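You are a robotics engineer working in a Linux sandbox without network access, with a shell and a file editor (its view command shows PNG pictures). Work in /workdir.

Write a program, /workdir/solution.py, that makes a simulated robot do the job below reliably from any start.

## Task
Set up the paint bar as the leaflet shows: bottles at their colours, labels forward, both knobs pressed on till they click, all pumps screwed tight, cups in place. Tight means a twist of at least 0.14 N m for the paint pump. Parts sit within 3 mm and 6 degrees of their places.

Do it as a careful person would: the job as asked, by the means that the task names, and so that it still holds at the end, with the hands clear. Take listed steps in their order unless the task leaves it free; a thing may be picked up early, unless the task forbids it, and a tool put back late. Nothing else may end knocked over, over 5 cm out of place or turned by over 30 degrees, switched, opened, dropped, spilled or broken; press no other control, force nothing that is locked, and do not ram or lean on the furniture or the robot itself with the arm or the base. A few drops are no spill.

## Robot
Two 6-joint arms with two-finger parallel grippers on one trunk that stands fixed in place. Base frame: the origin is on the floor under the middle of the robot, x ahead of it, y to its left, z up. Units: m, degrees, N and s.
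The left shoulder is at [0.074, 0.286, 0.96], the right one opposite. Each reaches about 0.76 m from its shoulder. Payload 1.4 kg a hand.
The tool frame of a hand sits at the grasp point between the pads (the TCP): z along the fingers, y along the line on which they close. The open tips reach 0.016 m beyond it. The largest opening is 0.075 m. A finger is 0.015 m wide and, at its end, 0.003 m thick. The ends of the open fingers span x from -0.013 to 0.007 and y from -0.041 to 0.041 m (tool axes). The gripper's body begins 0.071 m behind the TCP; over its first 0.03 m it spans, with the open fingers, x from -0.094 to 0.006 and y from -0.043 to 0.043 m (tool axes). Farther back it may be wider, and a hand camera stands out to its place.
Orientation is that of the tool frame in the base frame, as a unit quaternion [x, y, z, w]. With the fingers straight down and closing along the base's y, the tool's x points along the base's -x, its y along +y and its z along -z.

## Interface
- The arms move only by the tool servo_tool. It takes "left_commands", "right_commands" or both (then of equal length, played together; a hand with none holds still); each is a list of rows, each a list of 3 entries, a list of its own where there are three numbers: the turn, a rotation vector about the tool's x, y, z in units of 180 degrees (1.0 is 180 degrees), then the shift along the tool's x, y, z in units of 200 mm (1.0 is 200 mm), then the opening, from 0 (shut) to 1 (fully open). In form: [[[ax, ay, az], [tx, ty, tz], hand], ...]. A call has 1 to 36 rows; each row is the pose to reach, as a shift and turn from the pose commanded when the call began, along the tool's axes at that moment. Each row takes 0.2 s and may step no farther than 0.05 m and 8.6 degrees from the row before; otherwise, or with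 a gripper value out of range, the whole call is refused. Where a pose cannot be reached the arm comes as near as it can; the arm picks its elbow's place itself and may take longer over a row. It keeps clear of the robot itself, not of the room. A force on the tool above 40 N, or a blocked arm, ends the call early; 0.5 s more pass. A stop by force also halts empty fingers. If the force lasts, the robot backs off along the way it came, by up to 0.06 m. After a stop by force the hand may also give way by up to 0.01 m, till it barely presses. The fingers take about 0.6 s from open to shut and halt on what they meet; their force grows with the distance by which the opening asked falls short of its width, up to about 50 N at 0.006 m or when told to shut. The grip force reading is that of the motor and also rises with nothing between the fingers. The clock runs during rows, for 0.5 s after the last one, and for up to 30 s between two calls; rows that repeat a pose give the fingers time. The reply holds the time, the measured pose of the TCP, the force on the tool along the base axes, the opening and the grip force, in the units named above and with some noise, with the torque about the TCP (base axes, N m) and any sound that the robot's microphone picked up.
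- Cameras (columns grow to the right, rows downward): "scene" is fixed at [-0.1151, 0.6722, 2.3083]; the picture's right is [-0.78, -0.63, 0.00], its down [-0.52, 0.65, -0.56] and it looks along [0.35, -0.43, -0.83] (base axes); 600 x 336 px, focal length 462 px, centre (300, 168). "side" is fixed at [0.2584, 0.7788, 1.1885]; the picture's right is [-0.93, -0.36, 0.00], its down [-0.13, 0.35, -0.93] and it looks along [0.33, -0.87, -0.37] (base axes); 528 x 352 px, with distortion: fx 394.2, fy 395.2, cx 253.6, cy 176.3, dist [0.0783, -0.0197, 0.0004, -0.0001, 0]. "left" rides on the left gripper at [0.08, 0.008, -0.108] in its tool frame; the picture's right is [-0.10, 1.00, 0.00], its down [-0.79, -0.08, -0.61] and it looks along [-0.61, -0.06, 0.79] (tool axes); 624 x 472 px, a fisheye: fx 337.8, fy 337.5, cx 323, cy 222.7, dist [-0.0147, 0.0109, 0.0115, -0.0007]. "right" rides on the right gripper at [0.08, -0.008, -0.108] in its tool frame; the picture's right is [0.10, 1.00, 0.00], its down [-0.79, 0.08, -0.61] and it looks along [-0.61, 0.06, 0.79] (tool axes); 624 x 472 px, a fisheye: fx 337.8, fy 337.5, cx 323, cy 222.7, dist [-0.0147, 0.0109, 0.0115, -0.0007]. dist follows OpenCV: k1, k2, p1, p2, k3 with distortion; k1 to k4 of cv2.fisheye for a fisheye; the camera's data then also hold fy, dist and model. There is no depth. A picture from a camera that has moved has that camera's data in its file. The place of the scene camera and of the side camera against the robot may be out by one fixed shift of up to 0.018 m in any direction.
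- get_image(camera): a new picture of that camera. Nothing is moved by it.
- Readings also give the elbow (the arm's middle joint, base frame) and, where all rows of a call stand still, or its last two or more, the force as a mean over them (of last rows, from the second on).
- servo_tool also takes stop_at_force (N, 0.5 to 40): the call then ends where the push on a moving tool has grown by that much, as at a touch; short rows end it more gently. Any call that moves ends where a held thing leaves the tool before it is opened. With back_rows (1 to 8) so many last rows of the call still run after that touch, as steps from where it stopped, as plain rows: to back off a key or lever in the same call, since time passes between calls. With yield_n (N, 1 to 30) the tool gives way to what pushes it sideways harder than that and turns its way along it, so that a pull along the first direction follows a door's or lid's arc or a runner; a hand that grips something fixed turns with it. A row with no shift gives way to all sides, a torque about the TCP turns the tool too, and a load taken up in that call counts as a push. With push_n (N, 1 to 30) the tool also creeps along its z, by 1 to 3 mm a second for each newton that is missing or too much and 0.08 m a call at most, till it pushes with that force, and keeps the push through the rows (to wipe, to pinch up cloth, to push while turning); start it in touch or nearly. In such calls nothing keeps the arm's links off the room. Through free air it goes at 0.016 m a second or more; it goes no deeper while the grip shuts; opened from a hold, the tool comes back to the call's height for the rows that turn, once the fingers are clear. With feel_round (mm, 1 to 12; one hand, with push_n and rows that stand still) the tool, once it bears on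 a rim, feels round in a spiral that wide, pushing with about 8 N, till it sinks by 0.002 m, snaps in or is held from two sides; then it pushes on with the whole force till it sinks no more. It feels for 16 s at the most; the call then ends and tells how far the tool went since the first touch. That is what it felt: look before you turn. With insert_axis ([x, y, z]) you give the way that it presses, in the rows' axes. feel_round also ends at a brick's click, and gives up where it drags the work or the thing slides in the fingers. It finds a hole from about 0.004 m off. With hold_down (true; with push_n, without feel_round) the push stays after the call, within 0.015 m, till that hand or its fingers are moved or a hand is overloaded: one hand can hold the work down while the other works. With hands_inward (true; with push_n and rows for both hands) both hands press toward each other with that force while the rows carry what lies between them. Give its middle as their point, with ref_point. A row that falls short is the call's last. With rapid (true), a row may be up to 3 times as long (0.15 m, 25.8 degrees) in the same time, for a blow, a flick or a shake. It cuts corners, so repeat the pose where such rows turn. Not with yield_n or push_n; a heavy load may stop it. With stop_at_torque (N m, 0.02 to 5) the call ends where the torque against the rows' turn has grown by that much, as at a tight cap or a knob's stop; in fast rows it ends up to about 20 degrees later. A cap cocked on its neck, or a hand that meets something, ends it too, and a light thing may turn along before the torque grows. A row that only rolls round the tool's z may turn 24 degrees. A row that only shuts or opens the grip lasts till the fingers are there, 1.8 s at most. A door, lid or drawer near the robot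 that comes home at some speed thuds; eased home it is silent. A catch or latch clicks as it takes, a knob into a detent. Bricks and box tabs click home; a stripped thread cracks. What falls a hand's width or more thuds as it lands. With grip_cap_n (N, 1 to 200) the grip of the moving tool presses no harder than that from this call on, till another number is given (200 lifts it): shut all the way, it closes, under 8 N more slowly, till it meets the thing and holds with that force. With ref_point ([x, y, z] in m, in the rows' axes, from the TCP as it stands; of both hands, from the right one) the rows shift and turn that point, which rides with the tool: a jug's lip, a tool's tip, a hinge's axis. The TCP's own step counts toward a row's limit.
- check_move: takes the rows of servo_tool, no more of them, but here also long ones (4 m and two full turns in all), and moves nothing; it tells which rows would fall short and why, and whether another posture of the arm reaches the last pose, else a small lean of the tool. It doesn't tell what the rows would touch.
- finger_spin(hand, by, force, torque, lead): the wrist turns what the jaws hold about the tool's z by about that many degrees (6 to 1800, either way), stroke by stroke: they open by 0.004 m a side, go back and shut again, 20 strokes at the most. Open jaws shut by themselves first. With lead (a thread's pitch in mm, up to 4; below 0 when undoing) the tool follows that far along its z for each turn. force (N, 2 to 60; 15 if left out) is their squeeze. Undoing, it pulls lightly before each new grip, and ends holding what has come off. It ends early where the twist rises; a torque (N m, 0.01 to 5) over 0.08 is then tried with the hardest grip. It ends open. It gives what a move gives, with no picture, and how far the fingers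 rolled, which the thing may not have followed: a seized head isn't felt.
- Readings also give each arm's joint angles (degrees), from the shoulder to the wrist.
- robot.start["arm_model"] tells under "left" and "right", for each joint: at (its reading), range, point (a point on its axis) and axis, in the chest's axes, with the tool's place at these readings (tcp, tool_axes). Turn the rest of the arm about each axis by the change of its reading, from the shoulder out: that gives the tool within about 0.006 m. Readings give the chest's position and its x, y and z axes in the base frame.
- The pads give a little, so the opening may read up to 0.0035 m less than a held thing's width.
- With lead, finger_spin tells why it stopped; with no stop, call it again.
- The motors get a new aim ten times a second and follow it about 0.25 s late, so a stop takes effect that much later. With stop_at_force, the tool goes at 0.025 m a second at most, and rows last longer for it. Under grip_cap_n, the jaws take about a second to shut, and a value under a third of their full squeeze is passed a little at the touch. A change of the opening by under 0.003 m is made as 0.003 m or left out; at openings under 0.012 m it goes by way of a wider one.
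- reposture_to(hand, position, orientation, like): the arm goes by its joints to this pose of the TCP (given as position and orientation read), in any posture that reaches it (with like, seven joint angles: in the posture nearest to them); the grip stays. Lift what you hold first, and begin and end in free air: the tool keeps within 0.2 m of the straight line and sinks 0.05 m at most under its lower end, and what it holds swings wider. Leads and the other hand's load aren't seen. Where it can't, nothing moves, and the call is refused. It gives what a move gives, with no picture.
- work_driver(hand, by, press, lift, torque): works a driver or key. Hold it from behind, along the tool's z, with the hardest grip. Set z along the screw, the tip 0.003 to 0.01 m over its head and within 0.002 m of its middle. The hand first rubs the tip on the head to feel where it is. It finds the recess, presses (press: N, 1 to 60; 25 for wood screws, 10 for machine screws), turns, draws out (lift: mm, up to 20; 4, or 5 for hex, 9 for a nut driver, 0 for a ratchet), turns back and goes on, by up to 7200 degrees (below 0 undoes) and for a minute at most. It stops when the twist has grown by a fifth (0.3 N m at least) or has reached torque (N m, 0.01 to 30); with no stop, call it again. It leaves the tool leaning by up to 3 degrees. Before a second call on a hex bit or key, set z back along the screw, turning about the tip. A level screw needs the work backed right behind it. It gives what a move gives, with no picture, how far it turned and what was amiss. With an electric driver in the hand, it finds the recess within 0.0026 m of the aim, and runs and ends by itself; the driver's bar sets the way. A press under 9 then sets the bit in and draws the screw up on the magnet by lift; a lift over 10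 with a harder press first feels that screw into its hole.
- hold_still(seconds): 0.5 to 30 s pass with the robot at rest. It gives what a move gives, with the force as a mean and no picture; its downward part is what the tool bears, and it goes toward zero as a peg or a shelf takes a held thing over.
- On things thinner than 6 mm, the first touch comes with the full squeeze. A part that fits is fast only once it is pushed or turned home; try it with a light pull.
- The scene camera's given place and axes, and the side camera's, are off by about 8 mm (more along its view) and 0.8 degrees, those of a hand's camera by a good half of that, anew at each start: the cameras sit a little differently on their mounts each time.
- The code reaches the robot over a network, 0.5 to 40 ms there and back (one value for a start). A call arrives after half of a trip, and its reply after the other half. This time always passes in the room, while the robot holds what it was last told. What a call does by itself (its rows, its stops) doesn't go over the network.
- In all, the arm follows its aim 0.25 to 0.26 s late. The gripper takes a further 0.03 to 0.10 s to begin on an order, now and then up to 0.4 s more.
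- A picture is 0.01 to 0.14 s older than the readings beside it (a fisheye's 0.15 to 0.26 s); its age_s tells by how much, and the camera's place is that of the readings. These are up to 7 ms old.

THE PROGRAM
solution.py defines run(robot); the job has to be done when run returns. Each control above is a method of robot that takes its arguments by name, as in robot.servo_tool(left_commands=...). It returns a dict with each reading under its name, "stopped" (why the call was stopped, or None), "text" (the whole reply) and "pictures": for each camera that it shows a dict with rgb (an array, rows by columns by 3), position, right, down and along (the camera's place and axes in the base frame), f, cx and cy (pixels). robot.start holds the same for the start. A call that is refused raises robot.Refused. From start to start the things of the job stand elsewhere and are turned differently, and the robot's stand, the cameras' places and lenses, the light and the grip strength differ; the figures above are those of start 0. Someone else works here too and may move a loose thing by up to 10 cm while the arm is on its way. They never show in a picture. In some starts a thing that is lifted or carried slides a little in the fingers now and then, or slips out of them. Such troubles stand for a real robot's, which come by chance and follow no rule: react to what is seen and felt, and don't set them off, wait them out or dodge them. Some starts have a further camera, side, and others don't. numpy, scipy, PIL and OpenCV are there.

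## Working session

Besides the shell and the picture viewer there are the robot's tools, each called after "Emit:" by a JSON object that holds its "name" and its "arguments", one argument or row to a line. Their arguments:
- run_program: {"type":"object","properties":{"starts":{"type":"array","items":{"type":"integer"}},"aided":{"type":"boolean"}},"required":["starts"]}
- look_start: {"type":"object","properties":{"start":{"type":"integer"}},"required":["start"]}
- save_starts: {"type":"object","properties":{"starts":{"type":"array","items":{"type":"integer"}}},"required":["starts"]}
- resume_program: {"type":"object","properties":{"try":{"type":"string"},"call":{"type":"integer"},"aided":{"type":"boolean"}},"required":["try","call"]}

Start 0 reads:
t: 0.0
left_position: [0.2717, 0.0352, 1.0011]
left_orientation: [0.002, 1.0, -0.002, 0.004]
left_contact_force: [-0.2, 0.5, 0.3]
left_ft_torque: [-0.03, 0.02, 0.01]
left_width: 0.075
left_grasp_force: 0.1
left_joint angles: [46.2, 21.5, 0.0, 74.0, 84.0, 90.3, 46.0]
left_elbow: [0.141, 0.2161, 1.2058]
right_position: [0.2239, -0.5015, 0.9987]
right_orientation: [0.001, 1.0, -0.004, -0.001]
right_contact_force: [-0.8, -1.0, -0.2]
right_ft_torque: [0.02, 0.01, 0.02]
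right_width: 0.075
right_grasp_force: 0.0
right_joint angles: [-43.9, 3.6, 0.0, 96.7, 79.4, 90.4, -43.7]
right_elbow: [0.0858, -0.325, 1.2231]
chest position: [0.0, -0.0, 0.9601]
chest axes: [[1.0, 0.0, 0.0], [0.0, 1.0, 0.0], [0.0, 0.0, 1.0]]
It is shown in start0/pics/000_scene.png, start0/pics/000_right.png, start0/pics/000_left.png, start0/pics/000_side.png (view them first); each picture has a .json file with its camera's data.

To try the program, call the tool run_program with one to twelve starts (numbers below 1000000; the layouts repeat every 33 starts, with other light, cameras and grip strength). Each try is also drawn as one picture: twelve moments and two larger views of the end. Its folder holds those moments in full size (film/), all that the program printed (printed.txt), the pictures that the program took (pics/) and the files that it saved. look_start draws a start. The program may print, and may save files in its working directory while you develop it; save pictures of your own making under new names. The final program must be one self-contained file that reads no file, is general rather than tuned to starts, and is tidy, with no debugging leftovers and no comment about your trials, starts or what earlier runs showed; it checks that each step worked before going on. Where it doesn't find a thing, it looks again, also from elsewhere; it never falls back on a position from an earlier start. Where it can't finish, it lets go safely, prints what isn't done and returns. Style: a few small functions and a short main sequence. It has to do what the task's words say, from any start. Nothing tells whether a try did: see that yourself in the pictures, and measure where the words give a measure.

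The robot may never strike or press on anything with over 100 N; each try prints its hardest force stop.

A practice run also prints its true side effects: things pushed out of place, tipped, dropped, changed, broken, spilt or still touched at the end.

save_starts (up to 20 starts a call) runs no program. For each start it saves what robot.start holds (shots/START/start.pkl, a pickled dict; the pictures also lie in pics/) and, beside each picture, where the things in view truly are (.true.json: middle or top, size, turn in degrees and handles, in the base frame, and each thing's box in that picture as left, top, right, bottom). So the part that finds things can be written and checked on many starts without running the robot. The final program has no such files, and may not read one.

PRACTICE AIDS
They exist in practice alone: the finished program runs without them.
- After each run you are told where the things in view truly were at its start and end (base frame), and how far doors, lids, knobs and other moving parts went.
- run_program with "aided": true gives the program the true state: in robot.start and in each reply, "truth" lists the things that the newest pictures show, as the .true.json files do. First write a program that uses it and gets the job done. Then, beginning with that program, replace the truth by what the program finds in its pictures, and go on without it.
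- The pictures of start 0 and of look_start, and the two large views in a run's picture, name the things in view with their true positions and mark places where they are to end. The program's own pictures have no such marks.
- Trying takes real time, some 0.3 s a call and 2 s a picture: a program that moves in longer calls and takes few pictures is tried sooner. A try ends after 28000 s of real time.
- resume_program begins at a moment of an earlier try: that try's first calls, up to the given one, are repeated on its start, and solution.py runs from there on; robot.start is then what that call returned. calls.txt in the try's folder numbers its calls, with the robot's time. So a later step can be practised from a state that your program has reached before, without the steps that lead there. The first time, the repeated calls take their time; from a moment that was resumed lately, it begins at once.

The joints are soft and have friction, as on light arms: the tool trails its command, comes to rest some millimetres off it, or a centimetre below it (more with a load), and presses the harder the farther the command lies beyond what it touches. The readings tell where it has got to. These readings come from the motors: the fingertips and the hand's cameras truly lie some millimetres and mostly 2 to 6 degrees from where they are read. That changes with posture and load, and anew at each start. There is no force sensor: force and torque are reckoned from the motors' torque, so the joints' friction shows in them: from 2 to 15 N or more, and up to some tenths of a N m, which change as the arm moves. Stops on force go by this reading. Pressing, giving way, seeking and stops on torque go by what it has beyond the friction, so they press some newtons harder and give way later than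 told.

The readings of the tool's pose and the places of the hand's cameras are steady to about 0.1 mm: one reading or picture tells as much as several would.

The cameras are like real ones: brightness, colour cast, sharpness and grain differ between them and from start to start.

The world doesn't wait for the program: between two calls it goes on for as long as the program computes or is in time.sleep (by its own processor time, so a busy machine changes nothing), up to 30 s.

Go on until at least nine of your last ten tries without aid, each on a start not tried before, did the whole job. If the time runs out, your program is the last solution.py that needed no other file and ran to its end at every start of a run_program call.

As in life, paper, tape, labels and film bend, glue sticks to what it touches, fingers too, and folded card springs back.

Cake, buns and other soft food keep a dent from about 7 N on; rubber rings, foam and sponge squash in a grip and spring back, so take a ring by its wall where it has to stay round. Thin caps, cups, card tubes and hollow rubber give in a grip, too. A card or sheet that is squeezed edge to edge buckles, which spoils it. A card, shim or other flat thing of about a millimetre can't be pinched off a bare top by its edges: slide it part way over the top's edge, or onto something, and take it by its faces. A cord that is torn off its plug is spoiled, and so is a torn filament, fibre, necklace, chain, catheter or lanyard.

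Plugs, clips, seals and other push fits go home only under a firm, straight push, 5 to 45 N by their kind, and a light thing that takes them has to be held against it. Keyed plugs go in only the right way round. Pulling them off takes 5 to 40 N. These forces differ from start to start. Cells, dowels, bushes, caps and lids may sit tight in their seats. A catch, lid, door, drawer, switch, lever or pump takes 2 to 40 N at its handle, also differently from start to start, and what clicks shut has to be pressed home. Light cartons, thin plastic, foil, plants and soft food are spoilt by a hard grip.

```bash
cd /workdir; ls -laR . | head -60; nproc; free -g; python3 -c "import cv2, numpy, scipy; print(cv2.__version__, numpy.__version__, scipy.__version__)"; python3 --version; pip list 2>/dev/null
```

```text
.:
total 16
drwxr-xr-x  4 agent agent 4096 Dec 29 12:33 .
drwxr-xr-x 22 root  root  4096 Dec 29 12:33 ..
drwxr-xr-x  2 agent agent 4096 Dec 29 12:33 pics
drwxr-xr-x  3 agent agent 4096 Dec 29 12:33 start0

./pics:
total 8
drwxr-xr-x 2 agent agent 4096 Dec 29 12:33 .
drwxr-xr-x 4 agent agent 4096 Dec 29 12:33 ..

./start0:
total 12
drwxr-xr-x 3 agent agent 4096 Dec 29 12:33 .
drwxr-xr-x 4 agent agent 4096 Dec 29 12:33 ..
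drwxr-xr-x 2 agent agent 4096 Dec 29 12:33 pics

./start0/pics:
total 1472
drwxr-xr-x 2 agent agent   4096 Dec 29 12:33 .
drwxr-xr-x 3 agent agent   4096 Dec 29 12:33 ..
-rw-r--r-- 1 agent agent    274 Jan  1  1970 000_left.json
-rw-r--r-- 1 agent agent 356481 Jan  1  1970 000_left.png
-rw-r--r-- 1 agent agent    276 Jan  1  1970 000_right.json
-rw-r--r-- 1 agent agent 464453 Jan  1  1970 000_right.png
-rw-r--r-- 1 agent agent    199 Jan  1  1970 000_scene.json
-rw-r--r-- 1 agent agent 341138 Jan  1  1970 000_scene.png
-rw-r--r-- 1 agent agent    277 Jan  1  1970 000_side.json
-rw-r--r-- 1 agent agent 309081 Jan  1  1970 000_side.png
2
               total        used        free      shared  buff/cache   available
Mem:               3           0           3           0           0           3
Swap:              0           0           0
4.12.0 2.3.5 1.16.1
Python 3.13.15
```

View /workdir/start0/pics/000_scene.png

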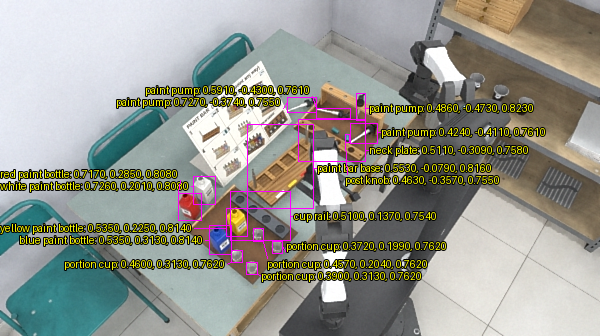

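View /workdir/start0/pics/000_right.png

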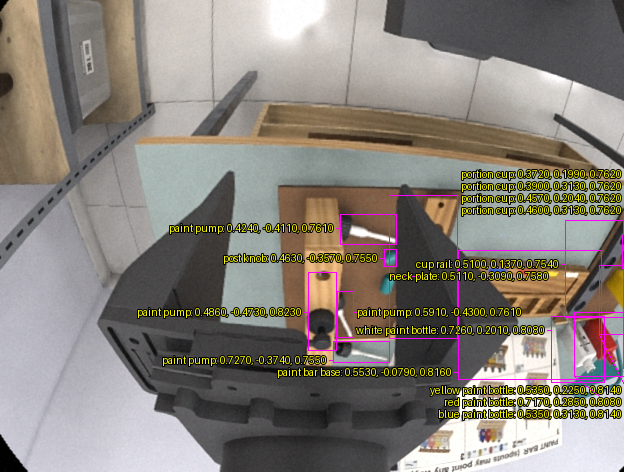

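View /workdir/start0/pics/000_left.png

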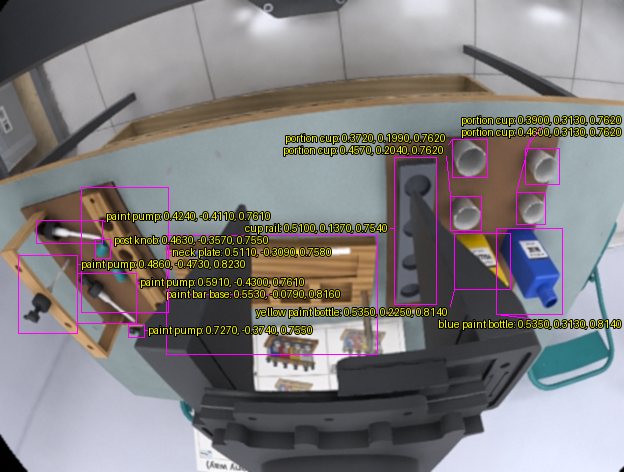

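View /workdir/start0/pics/000_side.png

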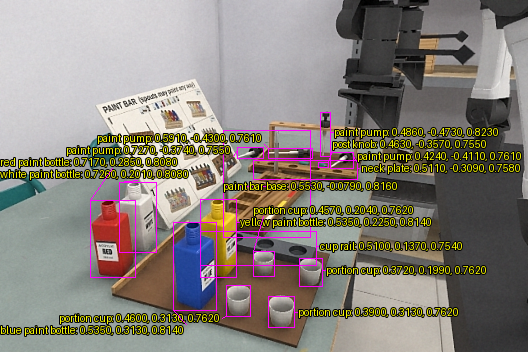

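Emit:
{"name": "save_starts", "arguments": {
  "starts": [0,1,2,3,4,5,6,7,8,9,10,11,12,13,14,15,16,17,18,19]
}}

```text
shots/0: start.pkl, pics/000_scene.true.json, pics/000_right.true.json, pics/000_left.true.json, pics/000_side.true.json
shots/1: start.pkl, pics/000_scene.true.json, pics/000_right.true.json, pics/000_left.true.json, pics/000_side.true.json
shots/2: start.pkl, pics/000_scene.true.json, pics/000_right.true.json, pics/000_left.true.json, pics/000_side.true.json
shots/3: start.pkl, pics/000_scene.true.json, pics/000_right.true.json, pics/000_left.true.json, pics/000_side.true.json
shots/4: start.pkl, pics/000_scene.true.json, pics/000_right.true.json, pics/000_left.true.json, pics/000_side.true.json
shots/5: start.pkl, pics/000_scene.true.json, pics/000_right.true.json, pics/000_left.true.json, pics/000_side.true.json
shots/6: start.pkl, pics/000_scene.true.json, pics/000_right.true.json, pics/000_left.true.json, pics/000_side.true.json
shots/7: start.pkl, pics/000_scene.true.json, pics/000_right.true.json, pics/000_left.true.json, pics/000_side.true.json
shots/8: start.pkl, pics/000_scene.true.json, pics/000_right.true.json, pics/000_left.true.json, pics/000_side.true.json
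shots/9: start.pkl, pics/000_scene.true.json, pics/000_right.true.json, pics/000_left.true.json, pics/000_side.true.json
shots/10: start.pkl, pics/000_scene.true.json, pics/000_right.true.json, pics/000_left.true.json, pics/000_side.true.json
shots/11: start.pkl, pics/000_scene.true.json, pics/000_right.true.json, pics/000_left.true.json, pics/000_side.true.json
shots/12: start.pkl, pics/000_scene.true.json, pics/000_right.true.json, pics/000_left.true.json, pics/000_side.true.json
shots/13: start.pkl, pics/000_scene.true.json, pics/000_right.true.json, pics/000_left.true.json, pics/000_side.true.json
shots/14: start.pkl, pics/000_scene.true.json, pics/000_right.true.json, pics/000_left.true.json, pics/000_side.true.json
shots/15: start.pkl, pics/000_scene.true.json, pics/000_right.true.json, pics/000_left.true.json, pics/000_side.true.json
shots/16: start.pkl, pics/000_scene.true.json, pics/000_right.true.json, pics/000_left.true.json, pics/000_side.true.json
shots/17: start.pkl, pics/000_scene.true.json, pics/000_right.true.json, pics/000_left.true.json, pics/000_side.true.json
shots/18: start.pkl, pics/000_scene.true.json, pics/000_right.true.json, pics/000_left.true.json, pics/000_side.true.json
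shots/19: start.pkl, pics/000_scene.true.json, pics/000_right.true.json, pics/000_left.true.json, pics/000_side.true.json
```

```bash
cd /workdir; for f in start0/pics/*.json; do echo $f; cat $f; echo; done
```

```text
start0/pics/000_left.json
{"position": [0.1912, 0.0444, 1.11], "right": [0.1018, 0.9948, -0.0026], "down": [0.7816, -0.0784, 0.6188], "along": [0.6154, -0.065, -0.7855], "f": 337.8, "cx": 323.0, "cy": 222.7, "fy": 337.5, "dist": [-0.0147, 0.0109, 0.0115, -0.0007], "model": "fisheye", "age_s": 0.234}
start0/pics/000_right.json
{"position": [0.1448, -0.5099, 1.1067], "right": [-0.0947, 0.9955, -0.0094], "down": [0.7888, 0.0808, 0.6094], "along": [0.6074, 0.0503, -0.7929], "f": 337.8, "cx": 323.0, "cy": 222.7, "fy": 337.5, "dist": [-0.0147, 0.0109, 0.0115, -0.0007], "model": "fisheye", "age_s": 0.22}
start0/pics/000_scene.json
{"position": [-0.1151, 0.6722, 2.3083], "right": [-0.7789, -0.6271, 0.0], "down": [-0.5202, 0.6462, -0.5584], "along": [0.3502, -0.435, -0.8295], "f": 461.6, "cx": 300.0, "cy": 168.0, "age_s": 0.107}
start0/pics/000_side.json
{"position": [0.2584, 0.7788, 1.1885], "right": [-0.9338, -0.3577, 0.0], "down": [-0.1334, 0.3483, -0.9278], "along": [0.3319, -0.8664, -0.373], "f": 394.2, "cx": 253.6, "cy": 176.3, "fy": 395.2, "dist": [0.0783, -0.0197, 0.0004, -0.0001, 0], "model": "radial", "age_s": 0.092}
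```

Emit:
{"name": "save_starts", "arguments": {
  "starts": [20,21,22,23,24,25,26,27,28,29,30,31,32,33,34,35,36,37,38,39]
}}

```text
shots/20: start.pkl, pics/000_scene.true.json, pics/000_right.true.json, pics/000_left.true.json, pics/000_side.true.json
shots/21: start.pkl, pics/000_scene.true.json, pics/000_right.true.json, pics/000_left.true.json, pics/000_side.true.json
shots/22: start.pkl, pics/000_scene.true.json, pics/000_right.true.json, pics/000_left.true.json, pics/000_side.true.json
shots/23: start.pkl, pics/000_scene.true.json, pics/000_right.true.json, pics/000_left.true.json, pics/000_side.true.json
shots/24: start.pkl, pics/000_scene.true.json, pics/000_right.true.json, pics/000_left.true.json, pics/000_side.true.json
shots/25: start.pkl, pics/000_scene.true.json, pics/000_right.true.json, pics/000_left.true.json, pics/000_side.true.json
shots/26: start.pkl, pics/000_scene.true.json, pics/000_right.true.json, pics/000_left.true.json, pics/000_side.true.json
shots/27: start.pkl, pics/000_scene.true.json, pics/000_right.true.json, pics/000_left.true.json, pics/000_side.true.json
shots/28: start.pkl, pics/000_scene.true.json, pics/000_right.true.json, pics/000_left.true.json, pics/000_side.true.json
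shots/29: start.pkl, pics/000_scene.true.json, pics/000_right.true.json, pics/000_left.true.json, pics/000_side.true.json
shots/30: start.pkl, pics/000_scene.true.json, pics/000_right.true.json, pics/000_left.true.json, pics/000_side.true.json
shots/31: start.pkl, pics/000_scene.true.json, pics/000_right.true.json, pics/000_left.true.json, pics/000_side.true.json
shots/32: start.pkl, pics/000_scene.true.json, pics/000_right.true.json, pics/000_left.true.json, pics/000_side.true.json
shots/33: start.pkl, pics/000_scene.true.json, pics/000_right.true.json, pics/000_left.true.json, pics/000_side.true.json
shots/34: start.pkl, pics/000_scene.true.json, pics/000_right.true.json, pics/000_left.true.json, pics/000_side.true.json
shots/35: start.pkl, pics/000_scene.true.json, pics/000_right.true.json, pics/000_left.true.json, pics/000_side.true.json
shots/36: start.pkl, pics/000_scene.true.json, pics/000_right.true.json, pics/000_left.true.json, pics/000_side.true.json
shots/37: start.pkl, pics/000_scene.true.json, pics/000_right.true.json, pics/000_left.true.json, pics/000_side.true.json
shots/38: start.pkl, pics/000_scene.true.json, pics/000_right.true.json, pics/000_left.true.json, pics/000_side.true.json
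shots/39: start.pkl, pics/000_scene.true.json, pics/000_right.true.json, pics/000_left.true.json, pics/000_side.true.json
```

```bash
cd /workdir; ls -R shots/0; cat shots/0/pics/000_scene.true.json; echo; python3 -c "
import pickle
d=pickle.load(open('shots/0/start.pkl','rb'))
for k,v in d.items():
    if k=='pictures':
        for c,p in v.items(): print(c,{a:(b if a!='rgb' else b.shape) for a,b in p.items()})
    else: print(k,':',v)
"
```

```text
shots/0:
pics
start.pkl

shots/0/pics:
000_left.json
000_left.png
000_left.true.json
000_right.json
000_right.png
000_right.true.json
000_scene.json
000_scene.png
000_scene.true.json
000_side.json
000_side.png
000_side.true.json
{"time_s": 0.0, "things": [{"name": "paint bar base", "centre": [0.553, -0.079, 0.816], "size": [0.312, 0.134, 0.152], "yaw": -95.0, "tilt": 0, "foot_top_z": [0.74, 0.891], "box": [247, 124, 313, 208]}, {"name": "white paint bottle", "centre": [0.726, 0.201, 0.808], "size": [0.048, 0.048, 0.136], "yaw": -83.0, "tilt": 0, "foot_top_z": [0.74, 0.876], "box": [193, 176, 215, 204]}, {"name": "portion cup", "centre": [0.46, 0.313, 0.762], "size": [0.038, 0.038, 0.032], "yaw": -90.0, "tilt": 0, "foot_top_z": [0.746, 0.778], "box": [231, 250, 242, 262]}, {"name": "yellow paint bottle", "centre": [0.535, 0.225, 0.814], "size": [0.048, 0.048, 0.136], "yaw": -94.0, "tilt": 0, "foot_top_z": [0.746, 0.882], "box": [226, 208, 247, 236]}, {"name": "portion cup", "centre": [0.457, 0.204, 0.762], "size": [0.038, 0.038, 0.032], "yaw": 136.0, "tilt": 0, "foot_top_z": [0.746, 0.778], "box": [253, 228, 263, 241]}, {"name": "red paint bottle", "centre": [0.717, 0.285, 0.808], "size": [0.048, 0.048, 0.136], "yaw": -167.0, "tilt": 0, "foot_top_z": [0.74, 0.876], "box": [178, 193, 201, 220]}, {"name": "portion cup", "centre":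 [0.39, 0.313, 0.762], "size": [0.038, 0.038, 0.032], "yaw": -90.0, "tilt": 0, "foot_top_z": [0.746, 0.778], "box": [246, 262, 257, 274]}, {"name": "blue paint bottle", "centre": [0.535, 0.313, 0.814], "size": [0.048, 0.048, 0.136], "yaw": -96.0, "tilt": 0, "foot_top_z": [0.746, 0.882], "box": [209, 225, 231, 254]}, {"name": "portion cup", "centre": [0.372, 0.199, 0.762], "size": [0.038, 0.038, 0.032], "yaw": 154.0, "tilt": 0, "foot_top_z": [0.746, 0.778], "box": [272, 241, 282, 253]}, {"name": "neck plate", "centre": [0.511, -0.309, 0.758], "size": [0.306, 0.042, 0.008], "yaw": 2.0, "tilt": 0, "foot_top_z": [0.754, 0.762], "box": [298, 119, 365, 161]}, {"name": "cup rail", "centre": [0.51, 0.137, 0.754], "size": [0.26, 0.046, 0.016], "yaw": 0.0, "tilt": 0, "foot_top_z": [0.746, 0.762], "box": [230, 191, 290, 240]}, {"name": "paint pump", "centre": [0.424, -0.411, 0.761], "size": [0.033, 0.044, 0.143], "yaw": -14.0, "tilt": 90, "foot_top_z": [0.739, 0.782], "box": [350, 123, 377, 143]}, {"name": "paint pump", "centre": [0.486, -0.473, 0.823], "size": [0.033, 0.044, 0.143], "yaw": 2.0, "tilt": 0, "foot_top_z": [0.752, 0.895], "box": [356, 93, 365, 120]}, {"name": "paint pump", "centre": [0.591, -0.43, 0.761], "size": [0.033, 0.044, 0.143], "yaw": -67.0, "tilt": 90, "foot_top_z": [0.739, 0.782], "box": [316, 108, 350, 118]}, {"name": "paint pump", "centre": [0.727, -0.374, 0.755], "size": [0.033, 0.044, 0.143], "yaw": -25.0, "tilt": 90, "foot_top_z": [0.733, 0.776], "box": [287, 97, 316, 112]}, {"name": "post knob", "centre": [0.463, -0.357, 0.755], "size": [0.019, 0.019, 0.03], "yaw": 37.0, "tilt": 90, "foot_top_z": [0.742, 0.767], "box": [345, 134, 349, 142]}]}
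stopped : None
text : t: 0.0
left_position: [0.2717, 0.0352, 1.0011]
left_orientation: [0.002, 1.0, -0.002, 0.004]
left_contact_force: [-0.2, 0.5, 0.3]
left_ft_torque: [-0.03, 0.02, 0.01]
left_width: 0.075
left_grasp_force: 0.1
left_joint angles: [46.2, 21.5, 0.0, 74.0, 84.0, 90.3, 46.0]
left_elbow: [0.141, 0.2161, 1.2058]
right_position: [0.2239, -0.5015, 0.9987]
right_orientation: [0.001, 1.0, -0.004, -0.001]
right_contact_force: [-0.8, -1.0, -0.2]
right_ft_torque: [0.02, 0.01, 0.02]
right_width: 0.075
right_grasp_force: 0.0
right_joint angles: [-43.9, 3.6, 0.0, 96.7, 79.4, 90.4, -43.7]
right_elbow: [0.0858, -0.325, 1.2231]
chest position: [0.0, -0.0, 0.9601]
chest axes: [[1.0, 0.0, 0.0], [0.0, 1.0, 0.0], [0.0, 0.0, 1.0]]
t : 0.0
left_position : [0.2717, 0.0352, 1.0011]
left_orientation : [0.002, 1.0, -0.002, 0.004]
left_contact_force : [-0.2, 0.5, 0.3]
left_ft_torque : [-0.03, 0.02, 0.01]
left_width : 0.075
left_grasp_force : 0.1
left_joint angles : [46.2, 21.5, 0.0, 74.0, 84.0, 90.3, 46.0]
left_elbow : [0.141, 0.2161, 1.2058]
right_position : [0.2239, -0.5015, 0.9987]
right_orientation : [0.001, 1.0, -0.004, -0.001]
right_contact_force : [-0.8, -1.0, -0.2]
right_ft_torque : [0.02, 0.01, 0.02]
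right_width : 0.075
right_grasp_force : 0.0
right_joint angles : [-43.9, 3.6, 0.0, 96.7, 79.4, 90.4, -43.7]
right_elbow : [0.0858, -0.325, 1.2231]
chest position : [0.0, -0.0, 0.9601]
chest axes : [[1.0, 0.0, 0.0], [0.0, 1.0, 0.0], [0.0, 0.0, 1.0]]
scene {'position': array([-0.1151,  0.6722,  2.3083]), 'right': array([-0.7789, -0.6271,  0.    ]), 'down': array([-0.5202,  0.6462, -0.5584]), 'along': array([ 0.3502, -0.435 , -0.8295]), 'f': 461.6, 'cx': 300.0, 'cy': 168.0, 'age_s': 0.107, 'rgb': (336, 600, 3)}
right {'position': array([ 0.1448, -0.5099,  1.1067]), 'right': array([-0.0947,  0.9955, -0.0094]), 'down': array([0.7888, 0.0808, 0.6094]), 'along': array([ 0.6074,  0.0503, -0.7929]), 'f': 337.8, 'cx': 323.0, 'cy': 222.7, 'fy': 337.5, 'dist': array([-0.0147,  0.0109,  0.0115, -0.0007]), 'model': 'fisheye', 'age_s': 0.22, 'rgb': (472, 624, 3)}
left {'position': array([0.1912, 0.0444, 1.11  ]), 'right': array([ 0.1018,  0.9948, -0.0026]), 'down': array([ 0.7816, -0.0784,  0.6188]), 'along': array([ 0.6154, -0.065 , -0.7855]), 'f': 337.8, 'cx': 323.0, 'cy': 222.7, 'fy': 337.5, 'dist': array([-0.0147,  0.0109,  0.0115, -0.0007]), 'model': 'fisheye', 'age_s': 0.234, 'rgb': (472, 624, 3)}
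side {'position': array([0.2584, 0.7788, 1.1885]), 'right': array([-0.9338, -0.3577,  0.    ]), 'down': array([-0.1334,  0.3483, -0.9278]), 'along': array([ 0.3319, -0.8664, -0.373 ]), 'f': 394.2, 'cx': 253.6, 'cy': 176.3, 'fy': 395.2, 'dist': array([ 0.0783, -0.0197,  0.0004, -0.0001,  0.    ]), 'model': 'radial', 'age_s': 0.092, 'rgb': (352, 528, 3)}
arm_model : {'left': {'at': [46.16, 21.47, 0.0, 74.04, 84.03, 90.26, 45.96], 'range': [[-148.0, 173.0], [-88.0, 118.0], [0.0, 0.0], [2.0, 175.0], [-88.0, 88.0], [2.0, 178.0], [-118.0, 118.0]], 'point': [[0.06, 0.3, -0.0409], [0.0738, 0.2856, 0.0], [0.0738, 0.2856, 0.0], [0.1408, 0.2158, 0.2457], [0.3137, 0.0358, 0.2819], [0.3415, 0.0069, 0.2082], [0.3144, 0.0353, 0.1726]], 'axis': [[0.0, 0.0, -1.0], [0.7213, 0.6926, 0.0], [0.0, 0.0, 0.0], [0.7213, 0.6926, 0.0], [0.7213, 0.6926, 0.0], [0.6926, -0.7213, 0.0081], [-0.0088, 0.0027, 1.0]], 'slides': [False, False, False, False, False, False, False], 'tcp': [0.2716, 0.0351, 0.0412], 'tool_axes': [[-1.0, 0.0035, -0.0088], [0.0036, 1.0, -0.0027], [0.0088, -0.0027, -1.0]]}, 'right': {'at': [-43.86, 3.58, 0.0, 96.69, 79.44, 90.44, -43.75], 'range': [[-148.0, 173.0], [-88.0, 118.0], [0.0, 0.0], [2.0, 175.0], [-88.0, 88.0], [2.0, 178.0], [-118.0, 118.0]], 'point': [[0.06, -0.3, -0.0409], [0.0744, -0.3138, 0.0], [0.0744, -0.3138, 0.0], [0.0863, -0.3253, 0.2635], [0.2679, -0.4997, 0.2788], [0.2966, -0.5274, 0.205], [0.268, -0.5003, 0.1695]], 'axis': [[0.0, 0.0, 1.0], [0.6929, 0.721, 0.0], [0.0, 0.0, 0.0], [0.6929, 0.721, 0.0], [0.6929, 0.721, 0.0], [-0.721, 0.6929, -0.0049], [-0.0018, -0.009, -1.0]], 'slides': [False, False, False, False, False, False, False], 'tcp': [0.2238, -0.5014, 0.0386], 'tool_axes': [[-1.0, 0.002, 0.0018], [0.002, 1.0, -0.009], [-0.0018, -0.009, -1.0]]}}
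```

```bash
cd /workdir; mkdir -p w; cat > w/up.py <<'E'
import sys, cv2
# up.py in out scale [x0 y0 x1 y1] [rot]
im=cv2.imread(sys.argv[1]); s=float(sys.argv[3])
if len(sys.argv)>7:
    x0,y0,x1,y1=map(int,sys.argv[4:8]); im=im[y0:y1,x0:x1]
im=cv2.resize(im,None,fx=s,fy=s,interpolation=cv2.INTER_CUBIC)
if sys.argv[-1]=='rot': im=im[::-1,::-1]
cv2.imwrite(sys.argv[2],im)
E
python3 w/up.py shots/0/pics/000_side.png w/a.png 4 70 80 400 352
python3 w/up.py shots/0/pics/000_scene.png w/b.png 5 160 50 410 300
python3 w/up.py shots/0/pics/000_left.png w/c.png 2.2 rot
python3 w/up.py shots/0/pics/000_right.png w/d.png 2.2 rot
```

```text
(no output)
```

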